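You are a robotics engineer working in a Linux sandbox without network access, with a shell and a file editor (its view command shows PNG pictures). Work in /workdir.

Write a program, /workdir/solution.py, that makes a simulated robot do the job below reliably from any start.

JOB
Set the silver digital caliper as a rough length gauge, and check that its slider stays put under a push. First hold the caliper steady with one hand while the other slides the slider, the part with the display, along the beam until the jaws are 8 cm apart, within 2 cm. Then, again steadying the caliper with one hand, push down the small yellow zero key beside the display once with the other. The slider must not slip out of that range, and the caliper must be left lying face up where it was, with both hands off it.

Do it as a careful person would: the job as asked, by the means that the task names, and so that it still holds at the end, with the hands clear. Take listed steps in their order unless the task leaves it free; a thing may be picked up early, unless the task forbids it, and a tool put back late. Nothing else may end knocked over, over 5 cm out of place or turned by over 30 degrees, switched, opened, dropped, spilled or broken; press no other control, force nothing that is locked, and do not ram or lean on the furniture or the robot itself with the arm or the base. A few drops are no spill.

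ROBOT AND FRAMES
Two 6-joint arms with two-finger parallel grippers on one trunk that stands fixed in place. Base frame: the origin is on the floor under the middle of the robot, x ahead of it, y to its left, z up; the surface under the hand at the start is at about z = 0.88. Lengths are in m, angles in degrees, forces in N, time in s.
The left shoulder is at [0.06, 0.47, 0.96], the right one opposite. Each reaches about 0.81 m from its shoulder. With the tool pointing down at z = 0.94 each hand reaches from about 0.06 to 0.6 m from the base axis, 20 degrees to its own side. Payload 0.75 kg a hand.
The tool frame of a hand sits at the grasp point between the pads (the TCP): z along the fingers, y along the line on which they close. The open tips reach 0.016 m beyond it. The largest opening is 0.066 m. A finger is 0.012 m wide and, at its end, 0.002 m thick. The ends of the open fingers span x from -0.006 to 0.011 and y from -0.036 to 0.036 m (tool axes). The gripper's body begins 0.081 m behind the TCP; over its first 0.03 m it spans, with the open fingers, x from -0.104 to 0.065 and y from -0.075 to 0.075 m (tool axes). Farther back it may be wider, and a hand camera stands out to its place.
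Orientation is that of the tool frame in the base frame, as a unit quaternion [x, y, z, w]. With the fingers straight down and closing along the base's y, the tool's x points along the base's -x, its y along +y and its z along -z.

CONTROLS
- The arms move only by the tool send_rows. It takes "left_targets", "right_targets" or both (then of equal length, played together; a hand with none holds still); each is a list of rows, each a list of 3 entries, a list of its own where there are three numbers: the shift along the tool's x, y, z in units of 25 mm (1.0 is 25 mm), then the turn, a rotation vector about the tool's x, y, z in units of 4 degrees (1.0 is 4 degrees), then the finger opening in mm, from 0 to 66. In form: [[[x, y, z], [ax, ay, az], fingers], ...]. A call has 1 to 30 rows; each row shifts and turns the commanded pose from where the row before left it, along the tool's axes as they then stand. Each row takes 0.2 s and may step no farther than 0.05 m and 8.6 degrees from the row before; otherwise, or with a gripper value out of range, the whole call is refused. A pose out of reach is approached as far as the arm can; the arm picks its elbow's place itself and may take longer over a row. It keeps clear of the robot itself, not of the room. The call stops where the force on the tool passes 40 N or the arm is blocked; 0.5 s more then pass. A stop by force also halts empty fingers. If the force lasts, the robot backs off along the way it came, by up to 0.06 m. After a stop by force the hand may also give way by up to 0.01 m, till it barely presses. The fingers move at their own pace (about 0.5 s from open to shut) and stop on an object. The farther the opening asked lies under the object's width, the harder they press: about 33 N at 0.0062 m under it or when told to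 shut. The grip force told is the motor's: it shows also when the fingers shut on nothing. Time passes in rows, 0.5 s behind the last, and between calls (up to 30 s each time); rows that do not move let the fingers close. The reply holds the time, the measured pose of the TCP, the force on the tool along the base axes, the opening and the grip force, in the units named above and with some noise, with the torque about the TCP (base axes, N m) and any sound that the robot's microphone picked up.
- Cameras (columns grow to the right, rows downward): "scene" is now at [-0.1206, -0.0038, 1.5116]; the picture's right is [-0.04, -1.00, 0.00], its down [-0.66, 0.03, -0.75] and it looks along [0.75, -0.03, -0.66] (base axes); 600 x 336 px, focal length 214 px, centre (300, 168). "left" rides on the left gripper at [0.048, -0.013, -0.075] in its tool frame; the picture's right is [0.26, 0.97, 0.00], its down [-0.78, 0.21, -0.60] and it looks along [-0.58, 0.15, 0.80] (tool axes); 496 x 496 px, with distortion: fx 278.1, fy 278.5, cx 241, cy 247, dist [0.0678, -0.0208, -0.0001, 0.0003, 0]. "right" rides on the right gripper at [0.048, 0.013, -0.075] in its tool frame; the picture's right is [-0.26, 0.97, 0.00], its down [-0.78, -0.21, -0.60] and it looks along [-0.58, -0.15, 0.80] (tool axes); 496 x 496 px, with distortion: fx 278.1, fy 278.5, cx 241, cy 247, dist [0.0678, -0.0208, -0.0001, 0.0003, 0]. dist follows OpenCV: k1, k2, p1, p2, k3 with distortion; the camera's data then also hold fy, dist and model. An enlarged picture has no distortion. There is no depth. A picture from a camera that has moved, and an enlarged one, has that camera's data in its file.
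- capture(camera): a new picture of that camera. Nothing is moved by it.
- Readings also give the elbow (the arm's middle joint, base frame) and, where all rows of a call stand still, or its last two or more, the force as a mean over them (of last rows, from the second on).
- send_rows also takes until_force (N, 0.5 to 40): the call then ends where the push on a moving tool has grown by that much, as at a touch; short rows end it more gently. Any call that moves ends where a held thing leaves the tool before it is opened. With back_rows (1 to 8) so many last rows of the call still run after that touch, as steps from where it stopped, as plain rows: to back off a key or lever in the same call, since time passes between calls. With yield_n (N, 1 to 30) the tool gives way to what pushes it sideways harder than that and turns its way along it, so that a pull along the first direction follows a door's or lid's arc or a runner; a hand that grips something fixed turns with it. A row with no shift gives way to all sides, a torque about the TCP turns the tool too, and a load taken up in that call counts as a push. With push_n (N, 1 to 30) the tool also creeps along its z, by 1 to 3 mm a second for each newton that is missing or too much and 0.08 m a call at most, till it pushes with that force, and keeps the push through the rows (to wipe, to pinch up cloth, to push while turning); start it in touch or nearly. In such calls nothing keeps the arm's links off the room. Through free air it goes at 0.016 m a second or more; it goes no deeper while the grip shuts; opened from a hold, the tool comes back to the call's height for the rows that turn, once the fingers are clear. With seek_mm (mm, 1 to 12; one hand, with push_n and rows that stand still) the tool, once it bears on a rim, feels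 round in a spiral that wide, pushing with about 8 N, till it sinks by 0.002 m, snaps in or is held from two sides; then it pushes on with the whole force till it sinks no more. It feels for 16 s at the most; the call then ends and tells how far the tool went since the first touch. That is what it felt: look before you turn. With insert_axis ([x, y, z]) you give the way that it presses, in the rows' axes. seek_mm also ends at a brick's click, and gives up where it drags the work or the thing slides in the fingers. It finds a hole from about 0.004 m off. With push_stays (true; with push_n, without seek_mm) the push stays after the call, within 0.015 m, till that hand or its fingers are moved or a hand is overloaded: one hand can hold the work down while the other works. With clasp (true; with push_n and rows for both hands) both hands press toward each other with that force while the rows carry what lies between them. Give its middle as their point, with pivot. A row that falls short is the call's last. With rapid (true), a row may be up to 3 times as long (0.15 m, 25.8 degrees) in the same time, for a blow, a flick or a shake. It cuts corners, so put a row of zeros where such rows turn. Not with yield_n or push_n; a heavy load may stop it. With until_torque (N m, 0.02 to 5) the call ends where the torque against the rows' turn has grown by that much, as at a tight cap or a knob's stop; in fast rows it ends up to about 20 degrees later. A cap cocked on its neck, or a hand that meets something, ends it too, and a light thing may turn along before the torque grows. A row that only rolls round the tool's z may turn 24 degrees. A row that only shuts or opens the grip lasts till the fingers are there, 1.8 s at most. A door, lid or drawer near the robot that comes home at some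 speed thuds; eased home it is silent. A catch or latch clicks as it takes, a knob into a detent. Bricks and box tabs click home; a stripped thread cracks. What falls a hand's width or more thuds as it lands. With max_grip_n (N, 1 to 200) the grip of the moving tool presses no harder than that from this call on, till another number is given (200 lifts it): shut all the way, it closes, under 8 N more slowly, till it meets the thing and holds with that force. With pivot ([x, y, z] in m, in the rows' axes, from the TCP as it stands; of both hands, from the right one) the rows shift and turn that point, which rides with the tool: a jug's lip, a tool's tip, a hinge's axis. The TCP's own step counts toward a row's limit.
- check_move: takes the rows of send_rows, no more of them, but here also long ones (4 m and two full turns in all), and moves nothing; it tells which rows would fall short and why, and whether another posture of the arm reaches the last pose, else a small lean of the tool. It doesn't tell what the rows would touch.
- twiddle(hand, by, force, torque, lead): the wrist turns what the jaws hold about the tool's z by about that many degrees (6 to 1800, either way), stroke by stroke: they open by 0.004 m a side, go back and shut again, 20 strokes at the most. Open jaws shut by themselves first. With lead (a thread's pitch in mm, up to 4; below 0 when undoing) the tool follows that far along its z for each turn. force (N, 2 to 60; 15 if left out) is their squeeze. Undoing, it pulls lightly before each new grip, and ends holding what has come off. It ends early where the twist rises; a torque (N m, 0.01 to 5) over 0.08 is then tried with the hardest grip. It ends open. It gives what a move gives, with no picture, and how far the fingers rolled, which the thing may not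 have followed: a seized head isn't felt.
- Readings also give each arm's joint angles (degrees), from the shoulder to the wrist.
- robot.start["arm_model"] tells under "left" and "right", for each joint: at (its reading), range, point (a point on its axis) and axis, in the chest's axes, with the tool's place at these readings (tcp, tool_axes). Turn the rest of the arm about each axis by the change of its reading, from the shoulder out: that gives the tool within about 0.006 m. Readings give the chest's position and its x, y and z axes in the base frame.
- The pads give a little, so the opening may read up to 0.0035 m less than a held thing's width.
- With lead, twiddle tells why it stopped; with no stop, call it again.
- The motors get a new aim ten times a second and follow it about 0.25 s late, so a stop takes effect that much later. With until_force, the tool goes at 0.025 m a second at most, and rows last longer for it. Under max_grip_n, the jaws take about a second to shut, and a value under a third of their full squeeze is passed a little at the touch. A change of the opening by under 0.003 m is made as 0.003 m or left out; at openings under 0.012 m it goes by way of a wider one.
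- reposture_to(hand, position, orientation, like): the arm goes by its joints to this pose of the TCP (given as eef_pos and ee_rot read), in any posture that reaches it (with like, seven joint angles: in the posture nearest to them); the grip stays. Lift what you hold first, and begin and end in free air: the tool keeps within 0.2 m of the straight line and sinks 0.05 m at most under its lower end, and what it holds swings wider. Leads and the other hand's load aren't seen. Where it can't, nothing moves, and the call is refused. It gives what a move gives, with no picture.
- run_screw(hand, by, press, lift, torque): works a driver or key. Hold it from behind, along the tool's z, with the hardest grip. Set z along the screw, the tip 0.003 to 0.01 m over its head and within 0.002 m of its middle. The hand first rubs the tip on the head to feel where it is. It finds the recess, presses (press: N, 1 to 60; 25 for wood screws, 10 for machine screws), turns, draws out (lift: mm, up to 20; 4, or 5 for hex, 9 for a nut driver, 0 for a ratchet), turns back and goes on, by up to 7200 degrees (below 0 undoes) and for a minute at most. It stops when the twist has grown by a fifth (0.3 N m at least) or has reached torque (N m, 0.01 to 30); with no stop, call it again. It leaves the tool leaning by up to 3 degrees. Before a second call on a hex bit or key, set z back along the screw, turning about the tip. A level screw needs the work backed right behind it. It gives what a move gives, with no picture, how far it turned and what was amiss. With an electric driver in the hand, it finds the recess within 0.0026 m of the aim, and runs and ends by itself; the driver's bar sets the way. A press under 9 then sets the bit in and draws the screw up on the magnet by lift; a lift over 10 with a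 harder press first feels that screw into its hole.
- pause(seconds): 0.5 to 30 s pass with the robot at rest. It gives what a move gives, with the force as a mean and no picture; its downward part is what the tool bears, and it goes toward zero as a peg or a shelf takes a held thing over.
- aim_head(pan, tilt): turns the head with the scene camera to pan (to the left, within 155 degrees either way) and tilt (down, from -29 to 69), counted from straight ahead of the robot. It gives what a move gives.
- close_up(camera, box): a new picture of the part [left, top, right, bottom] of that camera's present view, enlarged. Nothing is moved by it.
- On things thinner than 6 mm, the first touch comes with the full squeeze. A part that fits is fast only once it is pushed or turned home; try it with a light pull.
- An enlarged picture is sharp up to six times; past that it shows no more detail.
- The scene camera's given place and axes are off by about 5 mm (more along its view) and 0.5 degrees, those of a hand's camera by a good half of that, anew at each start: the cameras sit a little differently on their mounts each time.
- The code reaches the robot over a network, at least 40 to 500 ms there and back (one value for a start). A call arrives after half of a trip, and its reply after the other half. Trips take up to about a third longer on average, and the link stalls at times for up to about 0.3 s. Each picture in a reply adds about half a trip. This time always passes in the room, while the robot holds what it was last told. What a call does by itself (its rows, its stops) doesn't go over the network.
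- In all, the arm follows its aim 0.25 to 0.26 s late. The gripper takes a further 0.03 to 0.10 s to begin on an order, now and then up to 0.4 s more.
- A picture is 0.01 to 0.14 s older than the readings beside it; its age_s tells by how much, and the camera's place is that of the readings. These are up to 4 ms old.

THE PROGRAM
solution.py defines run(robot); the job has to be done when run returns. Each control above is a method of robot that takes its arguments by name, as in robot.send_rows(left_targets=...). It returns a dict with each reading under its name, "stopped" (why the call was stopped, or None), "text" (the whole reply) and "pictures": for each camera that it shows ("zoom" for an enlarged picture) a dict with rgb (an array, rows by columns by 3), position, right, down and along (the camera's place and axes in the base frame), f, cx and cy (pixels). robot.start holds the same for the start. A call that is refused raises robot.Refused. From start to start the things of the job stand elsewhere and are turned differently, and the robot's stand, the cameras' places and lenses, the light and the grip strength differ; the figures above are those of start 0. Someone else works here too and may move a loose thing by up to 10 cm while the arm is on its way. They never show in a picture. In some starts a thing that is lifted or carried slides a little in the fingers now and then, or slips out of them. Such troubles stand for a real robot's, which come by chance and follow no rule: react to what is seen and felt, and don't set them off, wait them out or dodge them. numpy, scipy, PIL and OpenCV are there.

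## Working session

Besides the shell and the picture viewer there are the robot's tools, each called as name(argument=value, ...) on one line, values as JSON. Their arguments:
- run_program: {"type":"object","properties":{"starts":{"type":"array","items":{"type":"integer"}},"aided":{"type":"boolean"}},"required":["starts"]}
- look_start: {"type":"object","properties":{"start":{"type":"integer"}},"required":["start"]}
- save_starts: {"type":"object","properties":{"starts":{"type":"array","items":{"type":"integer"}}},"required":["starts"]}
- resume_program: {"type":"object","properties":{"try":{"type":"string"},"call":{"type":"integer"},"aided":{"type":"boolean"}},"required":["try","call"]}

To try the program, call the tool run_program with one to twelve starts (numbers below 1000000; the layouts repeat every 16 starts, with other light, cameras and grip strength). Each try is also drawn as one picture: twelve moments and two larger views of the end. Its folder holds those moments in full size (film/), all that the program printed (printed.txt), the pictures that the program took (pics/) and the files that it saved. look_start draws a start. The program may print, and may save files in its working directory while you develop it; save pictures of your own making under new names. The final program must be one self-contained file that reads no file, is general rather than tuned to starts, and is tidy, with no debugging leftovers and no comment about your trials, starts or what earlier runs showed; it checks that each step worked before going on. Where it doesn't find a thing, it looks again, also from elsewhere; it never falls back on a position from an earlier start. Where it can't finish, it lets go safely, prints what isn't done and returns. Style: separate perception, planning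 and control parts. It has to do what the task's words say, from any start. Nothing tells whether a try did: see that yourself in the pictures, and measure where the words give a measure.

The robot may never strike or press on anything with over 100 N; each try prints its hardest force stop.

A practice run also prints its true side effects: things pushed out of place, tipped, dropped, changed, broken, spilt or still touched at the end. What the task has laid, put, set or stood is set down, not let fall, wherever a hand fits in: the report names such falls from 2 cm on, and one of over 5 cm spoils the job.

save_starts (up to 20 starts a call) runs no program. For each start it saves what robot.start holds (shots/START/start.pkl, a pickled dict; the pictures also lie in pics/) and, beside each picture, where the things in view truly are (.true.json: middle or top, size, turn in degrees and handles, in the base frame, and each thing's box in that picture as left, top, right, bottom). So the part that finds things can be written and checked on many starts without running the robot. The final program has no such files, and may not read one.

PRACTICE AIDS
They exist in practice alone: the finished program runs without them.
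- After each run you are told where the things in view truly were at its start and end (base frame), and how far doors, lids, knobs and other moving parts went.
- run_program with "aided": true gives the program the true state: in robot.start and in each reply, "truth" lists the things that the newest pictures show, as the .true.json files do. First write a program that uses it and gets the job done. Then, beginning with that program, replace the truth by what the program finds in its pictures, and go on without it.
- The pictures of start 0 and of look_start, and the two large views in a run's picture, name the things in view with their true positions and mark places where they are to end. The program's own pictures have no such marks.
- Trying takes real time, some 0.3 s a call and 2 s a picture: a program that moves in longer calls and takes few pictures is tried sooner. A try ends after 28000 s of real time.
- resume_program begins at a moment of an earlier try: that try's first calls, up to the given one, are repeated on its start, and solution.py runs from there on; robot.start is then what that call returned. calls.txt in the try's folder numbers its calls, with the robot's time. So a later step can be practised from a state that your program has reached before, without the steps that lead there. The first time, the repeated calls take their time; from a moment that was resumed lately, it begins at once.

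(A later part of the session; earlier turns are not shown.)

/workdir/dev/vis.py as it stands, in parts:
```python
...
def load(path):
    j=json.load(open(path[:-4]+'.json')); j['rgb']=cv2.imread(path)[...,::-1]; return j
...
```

View /workdir/m1.png

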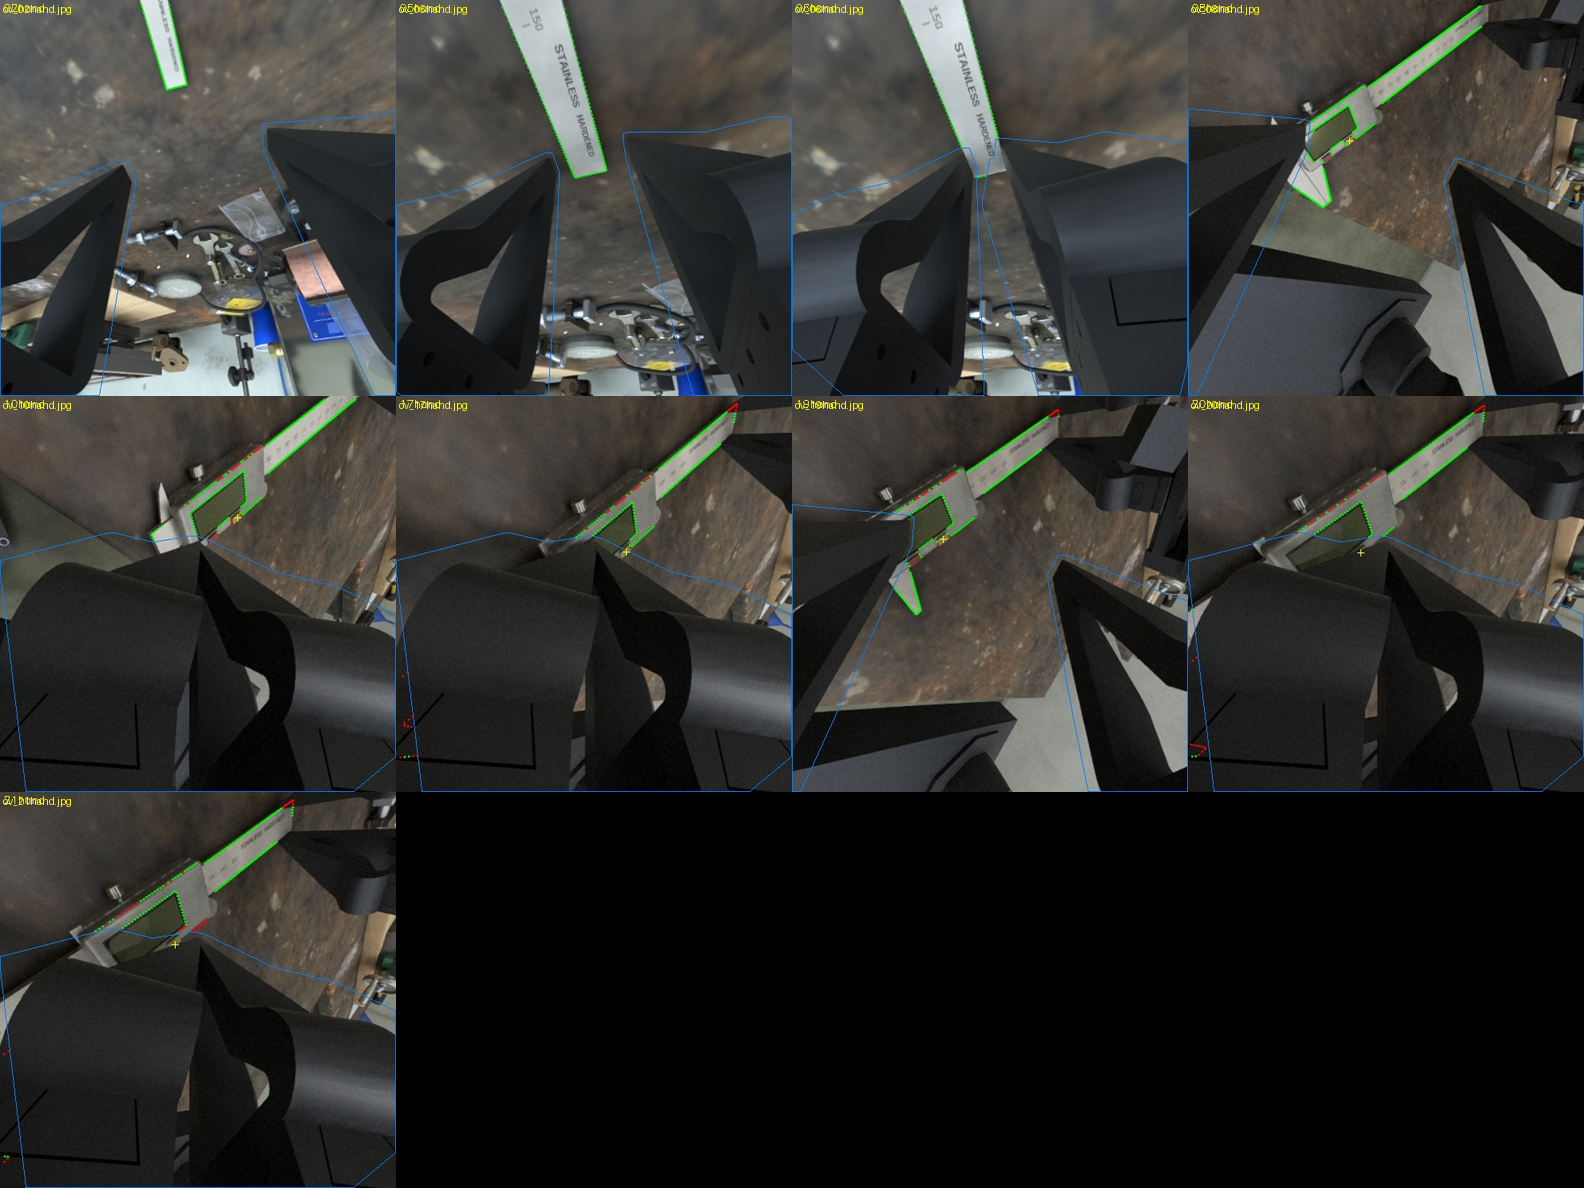

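```bash
cd /workdir/dev; python - <<'E'
import pickle,glob,numpy as np
D=[]
for f in glob.glob('/workdir/runs/01[0-2]*/calls.pkl'):
    for n,k,o in pickle.load(open(f,'rb')):
        if n=='send_rows':
            for h in('left','right'): D.append((o[h+'_joint angles'][3],np.linalg.norm(o[h+'_contact_force'])))
D=np.array(D)
for a in range(45,100,5):
    m=(D[:,0]>=a)&(D[:,0]<a+5)
    if m.any(): print(a,m.sum(),D[m,1].max().round(1))
E
for s in 11 13 15; do echo $s; grep -E "PLAN|head|push [0-5]|LOOK1[2-8]" ../runs/012_start$s/dev.log | cut -c1-150; done
```

```text
45 27 28.3
50 50 34.0
55 103 23.8
60 428 25.8
65 70 25.6
70 42 23.6
75 134 24.5
80 610 23.5
85 150 22.0
90 182 20.8
95 104 17.4
11
  LOOK01 head b213/213 h125/125 s291/292 t52/52 st [ 0.  -0.2 -0.3 -0.5  0.2  1.1  0. ] gap 0.1 at [ 375.8 -127.9  890.1] yaw -64.8 
PLAN right [180.  -5.  -0.] 0.0 [105. -12. -40.] 2.3
22s c14 r tip [216.9   0.1  -1.4] err [-1.4  0.   1.8] 0.5 F [ 0.5 -2.  10.7] w 36.0 push 3.0 
  LOOK07 head b184/196 h123/123 s288/289 t0/23 st [ 0.2 -0.4 -0.2 -0.   0.   1.   0. ] gap 0.1 at [ 375.7 -127.5  889.7] yaw -65.3 
47s c31 l tip [5.3 0.1 3.1] err [-0.9  1.9 -0.1] 0.9 F [-7.2  0.8  1.9] w 0.0 push 1.0 
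  LOOK12 hand b25/25 h21/21 s55/62 t0/0 st [-0.  -0.  -0.  -0.1  0.2  0.3 -0.1] gap 3.8 tip [6.  0.1 2. ] was [5.3 0.1 3. ] 
49s c33 l tip [21.4 -0.2  2.4] err [ 0.2  1.7 -1.1] 0.8 F [-18.8   1.2  -0. ] w 0.0 push 1.4 
  LOOK13 hand b26/26 h27/32 s54/60 t0/0 st [ 0.2  0.2 -0.1  0.  -0.2  0.1 -0.3] gap 19.5 tip [20.9  0.1  1.6] was [21.4 -0.2  1.9] 
51s c35 l tip [36.  -1.   1.7] err [-0.3  1.  -1.8] 0.7 F [-21.3   0.6   0.2] w 0.0 push 1.4 
  LOOK14 hand b41/41 h55/55 s58/70 t0/0 st [ 0.3  0.2 -0.  -0.1 -0.3 -0.2 -0.4] gap 33.9 tip [35.2 -0.3  1.8] was [36.  -1.   1.2] 
53s c37 l tip [49.6 -0.1  1.4] err [-1.7  1.9 -2.3] 0.4 F [-21.6   1.1  -0.8] w 0.0 push 1.5 
  LOOK15 hand b59/59 h106/106 s59/67 t0/0 st [ 0.1  0.1  0.   0.1 -0.1  0.1 -0.2] gap 47.8 tip [49.2 -0.1  0.6] was [49.6 -0.1  0.8] 
56s c39 l tip [65.9 -0.3  1.9] err [-0.4  1.6 -1.9] 0.8 F [-23.2   1.    0. ] w 0.0 push 2.2 
  LOOK16 hand b97/97 h0/0 s60/68 t0/0 st [ 0.   0.1 -0.1 -0.1  0.3  0.1 -0.2] gap 64.1 tip [66.8 -0.2  0.7] was [65.9 -0.3  1.1] 
58s c41 l tip [80.7 -1.4  1.3] err [-0.6  0.5 -2.7] 0.8 F [-25.6   1.3  -1.1] w 0.0 push 2.4 
  LOOK17 hand b106/106 h0/0 s73/86 t0/0 st [ 0.1 -0.1  0.  -0.2  0.3  0.  -0.2] gap 79.0 tip [81.8 -1.2  0.4] was [80.8 -1.4  0.4] 
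  LOOK18 hand b95/95 h29/29 s209/214 t0/0 st [-0.6 -0.1  0.1 -0.2 -0.5 -0.3 -0. ] gap 78.8 tip [ 7.3  0.1 69.7] was [ 8.5 -1.2 68.8] 
  LOOK24 head b215/215 h192/192 s333/334 t51/51 st [-1.8 -1.   0.1 -0.1  0.1  1.1  0.5] gap 81.6 at [ 375.1 -126.6  892.2] yaw -65.0 
13
  LOOK01 head b144/144 h72/72 s170/172 t44/44 st [-0.1 -0.4 -0.2 -0.3  0.1  0.5  0. ] gap 0.0 at [320.3  48.2 887.6] yaw -158.5 
PLAN right [180. -20.  -0.] 0.2 [ 75. -22. -10.] 0.4
34s c15 r tip [219.7   1.   -3.6] err [ 1.6  0.9 -0.3] 0.4 F [-1.7 -6.5 11.9] w 36.4 push 3.0 
  LOOK07 head b59/61 h71/71 s168/169 t0/0 st [-0.2 -0.1 -0.2  0.   0.1  0.4  0.1] gap 0.2 at [320.9  49.1 887.1] yaw -159.1 
62s c31 l tip [ 4.6 -2.7  0.9] err [-1.9 -0.7 -2.3] 0.6 F [-14.   19.2   0.1] w 0.0 push 1.0 
  LOOK12 hand b58/58 h0/0 s205/252 t0/0 st [-0.  -0.1  0.  -1.  -0.2  0.1  0.7] gap 4.7 tip [ 1.5 -2.3  0.5] was [ 4.6 -2.7  0.8] 
65s c33 l tip [20.3 -1.4  1. ] err [-1.3  0.7 -2.4] 0.2 F [-12.6  18.1  -1.5] w 0.0 push 1.8 
  LOOK13 hand b68/68 h0/0 s212/256 t0/0 st [-0.3 -0.1 -0.4 -0.8 -0.8 -0.   0.7] gap 20.3 tip [17.2 -2.9  0.6] was [20.3 -1.4  0.6] 
68s c35 l tip [36.1 -1.8  1.7] err [-0.5  0.2 -1.9] 0.4 F [-11.5  17.4  -2.5] w 0.0 push 2.3 
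  LOOK14 hand b59/59 h0/0 s213/256 t0/0 st [-0.  -0.  -0.1 -0.9 -0.6  0.2  0.7] gap 36.2 tip [33.  -2.4  0.6] was [36.1 -1.8  1.1] 
72s c37 l tip [52.5 -2.7  1.6] err [ 0.9 -0.6 -1.9] 0.5 F [-11.   17.8  -2.1] w 0.0 push 2.5 
  LOOK15 hand b59/59 h0/0 s196/254 t0/0 st [ 0.  -0.  -0.  -1.  -0.3 -0.   0.7] gap 52.6 tip [49.3 -2.4  0.9] was [52.5 -2.7  1. ] 
74s c39 l tip [67.2 -2.5  1.7] err [ 0.7 -0.5 -2. ] 0.4 F [-10.2  18.5  -2.3] w 0.0 push 2.1 
  LOOK16 hand b60/60 h5/34 s182/248 t0/0 st [ 0.  -0.3 -0.  -0.9 -0.3  0.1  0.8] gap 67.6 tip [64.5 -2.4  0.6] was [67.3 -2.5  1. ] 
78s c41 l tip [78.7 -2.7  2.3] err [-2.7 -0.7 -1.4] 0.6 F [-9.6 17.8 -0.6] w 0.0 push 1.9 
  LOOK17 hand b81/81 h0/105 s196/255 t0/0 st [-0.1 -0.2 -0.1 -1.  -0.4  0.4  0.7] gap 78.8 tip [75.7 -2.8  0.5] was [78.7 -2.7  1.7] 
  LOOK18 hand b149/158 h15/180 s240/266 t0/0 st [ 0.5 -0.1  0.3  0.1 -0.   0.4 -0.1] gap 78.3 tip [10.3 -0.4 68.6] was [ 9.9 -0.5 69.7] 
  LOOK24 head b114/133 h16/122 s227/230 t12/44 st [-0.6  0.1 -0.4 -1.5 -0.9 -0.   0.5] gap 78.9 at [306.   40.3 887.6] yaw -160.1 
15
  LOOK01 head b159/159 h78/78 s190/194 t44/44 st [ 0.5 -1.1  0.4 -0.5 -0.2  1.5  0.1] gap 0.2 at [350.1  95.4 891.6] yaw -138.9 
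PLAN right [180. -15.  -0.] 0.2 [ 75. -12. -30.] 0.4
29s c15 r tip [218.3   0.8  -2. ] err [0.2 0.7 1.3] 0.4 F [-7.5 -5.8 16.7] w 35.3 push 3.0 
  LOOK07 head b81/91 h78/78 s190/193 t24/45 st [ 0.3 -0.9 -0.4 -0.1  0.3  1.3 -0. ] gap 0.1 at [349.2  98.4 890.8] yaw -140.0 
53s c32 l tip [ 3.2 -3.3 -0.3] err [-3.  -1.4 -3.5] 0.7 F [-13.1  20.7  -0.2] w 0.0 push 1.0 
  LOOK12 hand b91/91 h0/0 s215/219 t0/0 st [-0.1 -0.2  0.  -0.8 -0.3  0.2  0.5] gap 3.0 tip [ 0.9 -2.7 -1. ] was [ 3.2 -3.3 -0.4] 
56s c34 l tip [22.3 -3.  -0.1] err [ 0.9 -0.9 -3.7] 0.9 F [-9.7 18.5 -1.7] w 0.0 push 2.2 
  LOOK13 hand b92/92 h0/0 s220/224 t0/0 st [-0.   0.   0.1 -0.5 -0.5  0.1  0.5] gap 22.0 tip [20.1 -3.1 -1.1] was [22.3 -3.  -0.7] 
58s c36 l tip [36.1 -3.  -0.9] err [-0.3 -0.9 -4.4] 0.8 F [-9.9 21.3 -2.1] w 0.0 push 1.8 
  LOOK14 hand b82/93 h0/0 s220/223 t0/0 st [ 0.1  0.1 -0.1 -0.5 -0.5 -0.   0.5] gap 35.7 tip [33.9 -3.2 -1.3] was [36.1 -3.  -1.3] 
60s c38 l tip [50.6 -3.1 -0.5] err [-0.7 -1.  -4.1] 1.0 F [-10.2  21.8  -1.5] w 0.0 push 1.9 
  LOOK15 hand b68/83 h143/159 s195/220 t0/57 st [ 0.1 -0.5 -0.   1.5  0.8  1.   2.6] gap 54.5 tip [55.8 -4.3 -3.8] was [50.6 -3.1 -1.1] 
63s c40 l tip [67.  -3.8 -1.7] err [ 0.7 -1.6 -5.3] 1.2 F [-9.7 22.2 -3.4] w 0.0 push 2.1 
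  LOOK16 hand b94/106 h103/155 s214/217 t16/62 st [ 0.1  0.3 -0.  -0.1  0.4 -0.8  1.8] gap 69.3 tip [67.3 -2.6  0.2] was [67.  -3.8 -2.3] 
65s c42 l tip [81.1 -2.7 -0.4] err [-0.1 -0.6 -4.1] 0.7 F [-9.  21.4 -0. ] w 0.0 push 1.9 
  LOOK17 hand b115/125 h84/127 s208/220 t0/46 st [-0.   0.4  0.2 -0.   0.   0.2  1.3] gap 82.5 tip [81.1 -2.5 -1.7] was [81.2 -2.7 -1. ] 
  LOOK18 hand b129/134 h82/82 s240/242 t34/42 st [ 0.4  0.3 -0.4 -0.   1.1 -0.7  0.6] gap 85.0 tip [11.   2.8 72.8] was [ 9.  -0.  70.7] 
  LOOK24 head b139/139 h128/128 s242/244 t43/43 st [-0.8  0.5  0.3  0.2  0.   0.6 -0.1] gap 85.4 at [350.8  98.5 890.3] yaw -139.1 
```

```bash
cd /workdir && ls && cat build.sh && wc -l src/*.py dev/*.py && cat src/a_head.py src/b_shapes.py
```

```text
__pycache__
build.sh
dev
m1.png
m2.png
pics
runs
shots
solution.py
src
start0
#!/bin/bash
cd /workdir
if [ "$1" = final ]; then cat src/[a-z]_*.py > solution.py; else cat src/[a-z]_*.py dev/footer.py $1 > solution.py; fi
python -m py_compile solution.py && wc -l solution.py
   80 src/a_head.py
  123 src/b_shapes.py
  303 src/c_perception.py
  139 src/d_planning.py
  123 src/e_control.py
  158 src/f_job.py
   62 dev/ba.py
   85 dev/footer.py
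   13 dev/ik.py
   18 dev/kin.py
   30 dev/lib.py
   14 dev/mont.py
   35 dev/t_fingers.py
   18 dev/t_hand.py
   18 dev/t_lag.py
   10 dev/t_lag2.py
   13 dev/t_lag3.py
   12 dev/t_mount.py
   13 dev/t_plan.py
   10 dev/t_plan2.py
   13 dev/t_scan.py
   22 dev/vis.py
   16 dev/x_press.py
 1328 total
"""Set a digital caliper to 8 cm and press its zero key, steadying it with the other hand.

One hand pinches the tail of the beam.  The other, fingers shut, pushes the slider
open by its front face and then presses the yellow key.  The head camera finds the
caliper; the hand cameras measure it against the fingertips before every touch.

Poses are 4x4 matrices; lengths are in m and angles in degrees unless marked.
The caliper's frame: u from the fixed jaw's face toward the tail, v across the beam
away from the long jaws, z up from the top of the beam.
"""
from copy import copy
from dataclasses import dataclass, replace
from itertools import product

import cv2
import numpy as np
from scipy.ndimage import map_coordinates
from scipy.spatial.transform import Rotation

MM = 1e-3
UP = np.array([0.0, 0.0, 1.0])
HANDS = ("left", "right")

GAP, GAP_TOLERANCE = 80 * MM, 20 * MM
BENCH_Z = 0.88


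class JobError(Exception):
    """A step did not work and the job cannot go on."""


class CaliperMoved(JobError):
    """The caliper is not where it was last seen."""


# ======================================================================== geometry

def make_pose(rotation=np.eye(3), position=(0.0, 0.0, 0.0)):
    pose = np.eye(4)
    pose[:3, :3], pose[:3, 3] = rotation, position
    return pose


def transform(pose, points):
    return np.asarray(points) @ pose[:3, :3].T + pose[:3, 3]


def turn(axes, degrees):
    return Rotation.from_euler(axes, degrees, degrees=True).as_matrix()


def rotation_vector(rotation):
    return Rotation.from_matrix(rotation).as_rotvec()


def from_rotation_vector(vector):
    return Rotation.from_rotvec(vector).as_matrix()


def heading(pose):
    return np.degrees(np.arctan2(pose[1, 0], pose[0, 0]))


def wrap(degrees):
    return (degrees + 180.0) % 360.0 - 180.0


def blend(start, end, share):
    """The pose that lies the given share of the way from start to end."""
    swing = rotation_vector(start[:3, :3].T @ end[:3, :3])
    return make_pose(start[:3, :3] @ from_rotation_vector(share * swing),
                     start[:3, 3] + share * (end[:3, 3] - start[:3, 3]))


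def distance(start, end):
    """Length and angle between two poses."""
    swing = rotation_vector(start[:3, :3].T @ end[:3, :3])
    return np.linalg.norm(end[:3, 3] - start[:3, 3]), np.degrees(np.linalg.norm(swing))


# ========================================================================== shapes

BEAM_LENGTH, BEAM_WIDTH, BEAM_THICKNESS = 232 * MM, 16 * MM, 3 * MM
BEAM_HEIGHT = 6.5 * MM                       # top of the beam over the slider's underside
SLIDER_BOX = np.array([[1.3, -13.5, -6.5], [65.0, 14.0, 8.4]]) * MM
WHEEL_BOX = np.array([[64.0, -20.0, -6.0], [76.0, -8.0, 2.8]]) * MM
ZERO_KEY = np.array([36.0, -10.8, 9.6]) * MM  # middle of the key's top, jaws shut
POWER_KEY = np.array([16.0, -10.8, 9.6]) * MM
FULL_TRAVEL = 150 * MM

# Lines of contrast in mm, each with its brighter side to the left as seen from above:
# (part, weight, height, corners).  A "face" shows only when the jaws are apart.
CALIPER_LINES = (
    ("beam", 0.4, 0.0, ((0, -8), (232, -8))),
    ("beam", 0.4, 0.0, ((232, 8), (6, 8))),
    ("tail", 2.0, 0.0, ((232, -8), (232, 8))),
    ("head", 1.0, 0.0, ((-4, 8), (-12, 8), (-12, -16), (-4, -48), (0, -48))),
    ("head face", 1.0, 0.0, ((0, -48), (0, -8))),
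    ("slider face", 1.0, 0.0, ((0, -15), (0, -48))),
    ("slider", 1.0, 0.0, ((0, -48), (4, -48), (14, -16))),
    ("slider", 0.4, 7.8, ((42, -13.2), (62, -13.2))),
    ("slider", 0.4, 7.8, ((63, 13.7), (5, 13.7))),
    ("slider", 1.0, 8.55, ((6.6, -7.4), (6.6, 9.5), (46.5, 9.5), (46.5, -7.4), (41, -7.4))),
    ("slider", 1.0, 8.55, ((31, -7.4), (21, -7.4))),
    ("slider", 0.5, 9.0, ((12, -12.5), (12, -9))),
    ("slider", 0.5, 9.0, ((20, -9), (20, -12.5))),
    ("slider", 0.5, 9.0, ((32, -12.5), (32, -9))),
    ("slider", 0.5, 9.0, ((40, -9), (40, -12.5))),
)

# A finger in the tool frame, in mm: x, distance outward from its inner face, z.
FINGER_RIM = np.array([[12.6, 7.2, 0.0], [9.1, 0.3, 16.0], [-0.8, 0.0, 15.3], [-6.0, 1.3, 0.0]]) * MM
FINGER_HULLS = (
    np.array([[9.1, 0, 16], [-0.8, 0, 16], [9.1, 2, 16], [-0.8, 2, 16],
              [26, 0, -40], [-15, 0, -40], [26, 22, -40], [-15, 22, -40]]) * MM,
    np.array([[27.5, 0, -36], [-15, 0, -40], [27.5, 22, -36], [-15, 22, -40],
              [34, 0, -58], [-21, 0, -66], [34, 24, -58], [-21, 24, -66]]) * MM,
)
TIP_CORNERS = np.array([[x, y, z] for x, z in ((-0.8, 15.3), (9.1, 16.0)) for y in (-1.2, 1.2)]) * MM
OPEN = 66 * MM

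# The hand as balls (x, y, z, radius): fingers, rail, camera, side bracket, wrist.
HAND_BALLS = np.array(
    [[5, 0, 0, 12], [5, 0, -35, 30]] + [[0, y, -85, 25] for y in (-56, -28, 0, 28, 56)]
    + [[52, 0, -82, 22], [-83, 0, -115, 34], [-45, 0, -120, 22],
       [0, 0, -130, 35], [0, 0, -170, 38], [0, 0, -200, 40]]) * MM
FINGER_BALLS = 2


@dataclass(frozen=True)
class Edges:
    """Short pieces of a thing's lines of contrast, in the thing's own frame."""
    points: np.ndarray
    steps: np.ndarray        # each piece from its beginning to its end
    weights: np.ndarray
    parts: np.ndarray

    @classmethod
    def along(cls, lines, spacing):
        pieces = []
        for part, weight, corners in lines:
            for a, b in zip(corners[:-1], corners[1:]):
                count = max(1, round(np.linalg.norm(b - a) / spacing))
                pieces += [(a + (b - a) * (k + 0.5) / count, (b - a) / count, weight, part)
                           for k in range(count)]
        return cls(*map(np.array, zip(*pieces)))

    def select(self, keep):
        return Edges(self.points[keep], self.steps[keep], self.weights[keep], self.parts[keep])

    def on(self, part):
        return np.char.startswith(self.parts, part)


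def caliper_edges(spacing):
    return Edges.along([(part, weight, np.array([(u, v, z) for u, v in corners]) * MM)
                        for part, weight, z, corners in CALIPER_LINES], spacing)


def on_finger(points, side, opening):
    """Points of a finger's description in the tool frame; side is the sign of its y."""
    return (points + [0.0, opening / 2, 0.0]) * [1, side, 1]


def finger_edges(opening):
    return Edges.along([("finger", 1.0, on_finger(FINGER_RIM, side, opening)[::-side])
                        for side in (-1, 1)], 1 * MM)


def lowest_tip(rotation):
    """The lowest place of the shut fingertips, from the TCP along the base's axes."""
    corners = TIP_CORNERS @ rotation.T
    weights = np.exp((corners[:, 2].min() - corners[:, 2]) / (0.3 * MM))
    return weights @ corners / weights.sum()


@dataclass(frozen=True)
class Caliper:
    pose: np.ndarray
    gap: float

    @classmethod
    def lying(cls, x, y, yaw, gap):
        """A caliper that rests on the bench with the rear of its slider and its tail."""
        rear = SLIDER_BOX[1, 0] + gap
        slope = (BEAM_HEIGHT - BEAM_THICKNESS) / (BEAM_LENGTH - rear)
        return cls(make_pose(turn("ZY", [yaw, np.degrees(slope)]),
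                             [x, y, BENCH_Z + BEAM_HEIGHT + slope * rear]), gap)

    def at(self, point):
        return transform(self.pose, point)

    def on_slider(self, point):
        return self.at(np.add(point, [self.gap, 0.0, 0.0]))

    def with_gap(self, gap):
        return Caliper.lying(*self.pose[:2, 3], heading(self.pose), gap)

    @property
    def middle(self):
        return self.at([BEAM_LENGTH / 2, 0.0, 0.0])
```

```bash
cd /workdir && cat src/c_perception.py
```

```text
# ====================================================================== perception

DIRECTIONS = 12          # edge directions told apart in a coarse search
UNSEEN = 0.25            # what a hidden piece of edge counts in a coarse search
FINE_EDGES, COARSE_EDGES = caliper_edges(1.5 * MM), caliper_edges(5 * MM)


class View:
    """A picture with its camera, and what is known to stand in the way."""

    def __init__(self, picture, pose=None, balls=(), channel=np.min):
        self.rgb = np.asarray(picture["rgb"], np.float32)
        self.pose = camera_pose(picture) if pose is None else pose
        self.focal = np.array([picture["f"], picture.get("fy", picture["f"])])
        self.centre = np.array([picture["cx"], picture["cy"]]) - 0.5
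        self.distortion = np.array(picture.get("dist", np.zeros(5)), float)
        self.size = np.array(self.rgb.shape[1::-1])
        self.balls = np.reshape(balls, (-1, 4))
        self.covered = np.zeros(self.rgb.shape[:2], np.uint8)
        # In its darkest channel all but bare metal is dark: bench, display and keys.
        self.grey = channel(cv2.GaussianBlur(self.rgb, (0, 0), 0.8), axis=2)

    def project(self, points):
        local = (points - self.pose[:3, 3]) @ self.pose[:3, :3]
        x, y = (local[..., k] / np.maximum(local[..., 2], 1e-3) for k in (0, 1))
        k1, k2, p1, p2, k3 = self.distortion
        r2 = np.minimum(x * x + y * y, 2.5)
        radial = 1 + r2 * (k1 + r2 * (k2 + r2 * k3))
        return self.centre + self.focal * np.stack(
            [x * radial + 2 * p1 * x * y + p2 * (r2 + 2 * x * x),
             y * radial + 2 * p2 * x * y + p1 * (r2 + 2 * y * y)], axis=-1)

    def cover_fingers(self, tool, opening):
        for side, hull in product((-1, 1), FINGER_HULLS):
            pixels = self.project(transform(tool, on_finger(hull, side, opening)))
            outline = cv2.convexHull(np.clip(pixels, -4000, 4000).astype(np.int32))
            cv2.fillConvexPoly(self.covered, outline, 1)
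        self.covered = cv2.dilate(self.covered, np.ones((9, 9), np.uint8))

    def shows(self, pixels):
        inside = np.all((pixels > 3) & (pixels < self.size - 4), axis=-1)
        column, row = np.clip(pixels, 0, self.size - 1).astype(int).T
        return inside & (self.covered[row, column] == 0)

    def behind_balls(self, points):
        rays = self.pose[:3, 3] - points
        offsets = self.balls[None, :, :3] - points[:, None]
        share = np.einsum("nbk,nk->nb", offsets, rays) / np.sum(rays ** 2, axis=1)[:, None]
        miss = np.linalg.norm(offsets - np.clip(share, 0, 1)[..., None] * rays[:, None], axis=2)
        return np.any(miss < self.balls[:, 3], axis=1)

    def colour(self, point):
        column, row = np.round(self.project(point)).astype(int)
        return self.rgb[row - 1:row + 2, column - 1:column + 2].mean(axis=(0, 1))

    def box_around(self, points):
        pixels = self.project(points)
        low = np.clip(pixels.min(axis=0), 0, self.size - 40)
        high = np.clip(pixels.max(axis=0), low + 39, self.size)
        return [int(edge) for edge in (*low, *high)]


def camera_pose(picture):
    axes = np.array([picture["right"], picture["down"], picture["along"]], float).T
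    return make_pose(Rotation.from_matrix(axes).as_matrix(), picture["position"])


def behind_box(points, eye, box):
    rays = eye - points
    rays = np.where(np.abs(rays) < 1e-9, 1e-9, rays)
    a, b = (box[0] - points) / rays, (box[1] - points) / rays
    return np.maximum(np.minimum(a, b).max(axis=1), 0) < np.maximum(a, b).min(axis=1)


class Model:
    """Edges with an expected pose, and how far the pose and the slider may be off.

    A state holds the departure from what is expected, in units of the doubts:
    a turn about the pivot (3), a shift (3) and the slider's travel (1).
    """

    def __init__(self, edges, pose, pivot, turn_doubt, shift_doubt, gap=0.0, gap_doubt=0.0):
        self.edges, self.expected, self.pivot, self.expected_gap = edges, pose, pivot, gap
        self.doubts = np.r_[np.radians(turn_doubt) * np.ones(3), shift_doubt * np.ones(3), gap_doubt]

    def pose(self, state):
        change = state * self.doubts
        rotation = from_rotation_vector(change[:3])
        return make_pose(rotation, self.pivot - rotation @ self.pivot + change[3:6]) @ self.expected

    def gap(self, state):
        return self.expected_gap + state[6] * self.doubts[6]

    def local_points(self, edges, state):
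        return edges.points + np.outer(edges.on("slider"), [self.gap(state), 0.0, 0.0])

    def pixels(self, view, edges, state):
        return view.project(transform(self.pose(state), self.local_points(edges, state)))

    def unhidden(self, view, state):
        return self.edges

    def layout(self, view, state):
        """The unhidden edges with their pixels, the way to their bright sides, and their weights."""
        edges = self.unhidden(view, state)
        pixels = self.pixels(view, edges, state)
        along = self.pixels(view, replace(edges, points=edges.points + edges.steps), state) - pixels
        length = np.linalg.norm(along, axis=1) + 1e-9
        normals = np.c_[along[:, 1], -along[:, 0]] / length[:, None]
        return edges, pixels, normals, edges.weights * length


class CaliperModel(Model):
    def unhidden(self, view, state):
        pose, gap = self.pose(state), self.gap(state)
        points = self.local_points(self.edges, state)
        eye = transform(np.linalg.inv(pose), view.pose[:3, 3])
        hidden = view.behind_balls(transform(pose, points))
        margin = np.array([[-1, -1, 0], [1, 1, 0]]) * MM + [gap, 0.0, 0.0]
        for box in (SLIDER_BOX, WHEEL_BOX):
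            hidden |= behind_box(points, eye, box + margin) & (points[:, 2] < 5 * MM)
        if gap < 5 * MM:
            hidden |= np.char.endswith(self.edges.parts, "face")
        return self.edges.select(~hidden)


@dataclass(frozen=True)
class Fit:
    state: np.ndarray
    pose: np.ndarray
    gap: float
    found: dict              # for each part, the pixels of edge that were found
    expected: dict           # and those that should have been in sight
    doubt: np.ndarray        # covariance of the state

    def share(self, *parts):
        parts = parts or self.expected
        return sum(self.found[p] for p in parts) / (sum(self.expected[p] for p in parts) + 1e-9)

    @property
    def merit(self):
        return (sum(self.found.values()) - 0.4 * sum(self.expected.values())
                - 1.5 * np.sum(self.state ** 2))


def find_steps(view, pixels, normals, reach, contrast):
    """For each piece, the offset along its normal to a step up in brightness, or NaN."""
    offsets = np.arange(-reach - 1.5, reach + 1.6, 0.5)
    spots = pixels[:, None] + offsets[:, None] * normals[:, None]
    profile = map_coordinates(view.grey, [spots[..., 1], spots[..., 0]], order=1, mode="nearest")
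    rise = profile[:, 4:] - profile[:, :-4]
    level = (profile[:, 4:] + profile[:, :-4]) / 2 + 20
    left, peak, right = rise[:, :-2], rise[:, 1:-1], rise[:, 2:]
    strength = np.where((peak >= left) & (peak > right), peak / level[:, 1:-1], 0)
    offsets = offsets[3:-3]
    best = np.argmax(np.minimum(strength, 3 * contrast) * (1 - 0.5 * (offsets / reach) ** 2), axis=1)
    pick = np.arange(len(pixels)), best
    bend = np.minimum(left[pick] - 2 * peak[pick] + right[pick], -1e-6)
    exact = offsets[best] + 0.25 * (left[pick] - right[pick]) / bend
    return np.where(strength[pick] > contrast, exact, np.nan)


def improve(view, model, state, edges, directions, errors, weights):
    """One Gauss-Newton step that moves the edges by the errors along the directions."""
    here = model.pixels(view, edges, state)
    slopes = np.array([np.sum((model.pixels(view, edges, state + 1e-3 * unit) - here) * directions, axis=1)
                       for unit in np.eye(7)]).T / 1e-3
    doubt = np.linalg.inv(slopes.T @ (weights[:, None] * slopes) + np.eye(7))
    return state + doubt @ (slopes.T @ (weights * errors) - state), doubt


def refine(view, model, state, reaches=(8, 6, 4, 3, 2, 2), contrast=0.14):
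    """Pull the model onto the picture's edges."""
    for reach in reaches:
        edges, pixels, normals, weights = model.layout(view, state)
        weights = weights * view.shows(pixels)
        errors = find_steps(view, pixels, normals, reach, contrast)
        hit, errors = np.isfinite(errors), np.nan_to_num(errors)
        trust = 0.15 * weights * hit / (1 + (3 * errors / reach) ** 2)
        state, doubt = improve(view, model, state, edges, normals, errors, trust)
    found = weights * (hit & (np.abs(errors) < 1.2))
    parts = {part.split()[0] for part in model.edges.parts}
    return Fit(state, model.pose(state), model.gap(state),
               {part: found[edges.on(part)].sum() for part in parts},
               {part: weights[edges.on(part)].sum() for part in parts}, doubt)


def direction_maps(grey, unseen, slack):
    """For each direction, how clearly a step up in brightness lies within slack pixels."""
    level = np.log(grey + 20)
    dx, dy = (cv2.Sobel(level, cv2.CV_32F, k, 1 - k) / 8 for k in (1, 0))
    strength = np.clip((np.hypot(dx, dy) - 0.04) / 0.12, 0, 1)
    angle = np.arctan2(dy, dx)
    spread = np.ones((2 * slack + 1,) * 2, np.uint8)
    maps = []
    for k in range(DIRECTIONS):
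        agrees = np.clip((np.cos(angle - 2 * np.pi * k / DIRECTIONS) - 0.8) / 0.14, 0, 1)
        near = cv2.blur(cv2.dilate((strength * agrees).astype(np.float32), spread), (3, 3))
        maps.append(np.where(unseen, np.float32(UNSEEN), near))
    return np.array(maps)


def score_shifts(maps, pixels, normals, weights, size):
    """How well the edges fit the maps when shifted right and down by 0 .. size - 1 pixels."""
    bins = np.round(np.arctan2(normals[:, 1], normals[:, 0]) * DIRECTIONS / (2 * np.pi)).astype(int)
    corners = np.round(pixels).astype(int)
    inside = np.all((corners >= 0) & (corners + size <= maps.shape[:0:-1]), axis=1)
    score = np.zeros(size[::-1], np.float32)
    for k, (x, y), weight in zip(bins[inside] % DIRECTIONS, corners[inside], weights[inside]):
        score += np.float32(weight) * maps[k, y:y + size[1], x:x + size[0]]
    return (score + UNSEEN * weights[~inside].sum()) / (weights.sum() + 1e-9)


def search(view, model, coarse_edges, reach, tries, contrast=0.14):
    """Find the model within reach pixels of where it is expected."""
    half = reach // 2
    shrunk = cv2.resize(view.grey, None, fx=0.5, fy=0.5, interpolation=cv2.INTER_AREA)
    covered = cv2.resize(view.covered, shrunk.shape[::-1], interpolation=cv2.INTER_NEAREST) > 0
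    maps = np.pad(direction_maps(shrunk, covered, 1), [(0, 0)] + [(2 * half, 2 * half)] * 2,
                  constant_values=UNSEEN)
    coarse = copy(model)
    coarse.edges = coarse_edges
    guesses = []
    for state in np.random.default_rng(0).normal(size=(tries, 7)) * (np.arange(tries) > 0)[:, None]:
        edges, pixels, normals, weights = coarse.layout(view, state)
        near = np.all((pixels > -reach) & (pixels < view.size + reach), axis=1)
        if near.sum() < 6:
            continue
        score = score_shifts(maps, pixels[near] / 2 + half, normals[near], np.sqrt(weights[near]),
                             np.array([2 * half + 1] * 2))
        _, best, _, corner = cv2.minMaxLoc(score)
        guesses.append((best, state, edges.select(near), pixels[near] + 2 * (np.array(corner) - half)))
    fits = [refine(view, model, np.zeros(7), contrast=contrast)]
    for _, state, edges, targets in sorted(guesses, key=lambda guess: -guess[0])[:6]:
        twice = edges.select(np.repeat(np.arange(len(targets)), 2))
        axes = np.tile(np.eye(2), (len(targets), 1))
        for _ in range(3):
            errors = (targets - model.pixels(view, edges, state)).ravel()
            state, _ = improve(view, model, state, twice, axes, errors, np.full(len(errors), 0.1))
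        fits.append(refine(view, model, state, contrast=contrast))
    return max(fits, key=lambda fit: fit.merit)


def fit_fingers(view, tool, opening):
    """The tool's pose as the hand's own camera sees its open fingers, or None."""
    edges = finger_edges(opening)
    model = Model(edges, tool, view.pose[:3, 3], 0.3, 3 * MM)
    fit = search(view, model, edges.select(slice(None, None, 2)), 30, 8, contrast=0.08)
    return fit if fit.share() > 0.7 else None


def scan_bench(view, area, gap):
    """The likeliest places of the caliper in an area (x0, y0, x1, y1) of the bench."""
    cell, border = 2 * MM, 70
    xs, ys = (np.arange(area[k] - border * cell, area[k + 2] + border * cell, cell) for k in (0, 1))
    grid = np.stack([*np.meshgrid(xs, ys), np.full((len(ys), len(xs)), BENCH_Z + BEAM_HEIGHT)], axis=-1)
    pixels = view.project(grid).astype(np.float32)
    plan = cv2.remap(view.grey, pixels[..., 0], pixels[..., 1], cv2.INTER_LINEAR,
                     borderMode=cv2.BORDER_REPLICATE)
    maps = direction_maps(plan, np.zeros(plan.shape, bool), 1)
    size = np.array(plan.shape[::-1]) - 2 * border
    centre = np.r_[np.mean(np.reshape(area, (2, 2)), axis=0), BENCH_Z + BEAM_HEIGHT]
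    best, best_yaw = np.zeros(size[::-1], np.float32), np.zeros(size[::-1])
    for yaw in np.arange(-180, 180, 2.0):
        caliper = centred_caliper(centre, yaw, gap)
        model = CaliperModel(COARSE_EDGES, caliper.pose, centre, 0, 0, gap)
        edges = model.unhidden(view, np.zeros(7))
        points = caliper.at(model.local_points(edges, np.zeros(7)))
        rays = view.pose[:3, 3] - points
        points += rays * (centre[2] - points[:, 2:]) / rays[:, 2:]
        normals = np.cross(UP, edges.steps @ caliper.pose[:3, :3].T)
        score = score_shifts(maps, (points - centre)[:, :2] / cell + border, normals, edges.weights, size)
        best_yaw[score > best] = yaw
        best = np.maximum(best, score)
    places = []
    for _ in range(4):
        _, score, _, (column, row) = cv2.minMaxLoc(best)
        places.append((score, centred_caliper([xs[column + border], ys[row + border]],
                                              best_yaw[row, column], gap)))
        cv2.circle(best, (column, row), 10, 0, -1)
    return places


def centred_caliper(middle, yaw, gap):
    x, y = middle[:2] - turn("z", yaw)[:2, 0] * BEAM_LENGTH / 2
    return Caliper.lying(x, y, yaw, gap)


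def fit_from_head(view, caliper):
    """The caliper in an enlarged picture of the head camera."""
    model = CaliperModel(FINE_EDGES, caliper.pose, caliper.middle, np.array([1, 1, 2.5]),
                         np.array([10, 10, 4]) * MM, caliper.gap, 2 * MM)
    return search(view, model, COARSE_EDGES, 30, 20)


def fit_from_hand(view, caliper, tool, rough, gap_doubt):
    """The caliper in a hand's picture; rough while that hand has not yet seen it."""
    turn_doubt, shift_doubt, reach, tries = (3.0, 7 * MM, 80, 250) if rough else (1.5, 3 * MM, 30, 50)
    model = CaliperModel(FINE_EDGES, caliper.pose, tool[:3, 3], turn_doubt, shift_doubt,
                         caliper.gap, gap_doubt)
    return search(view, model, COARSE_EDGES, reach, tries)
```

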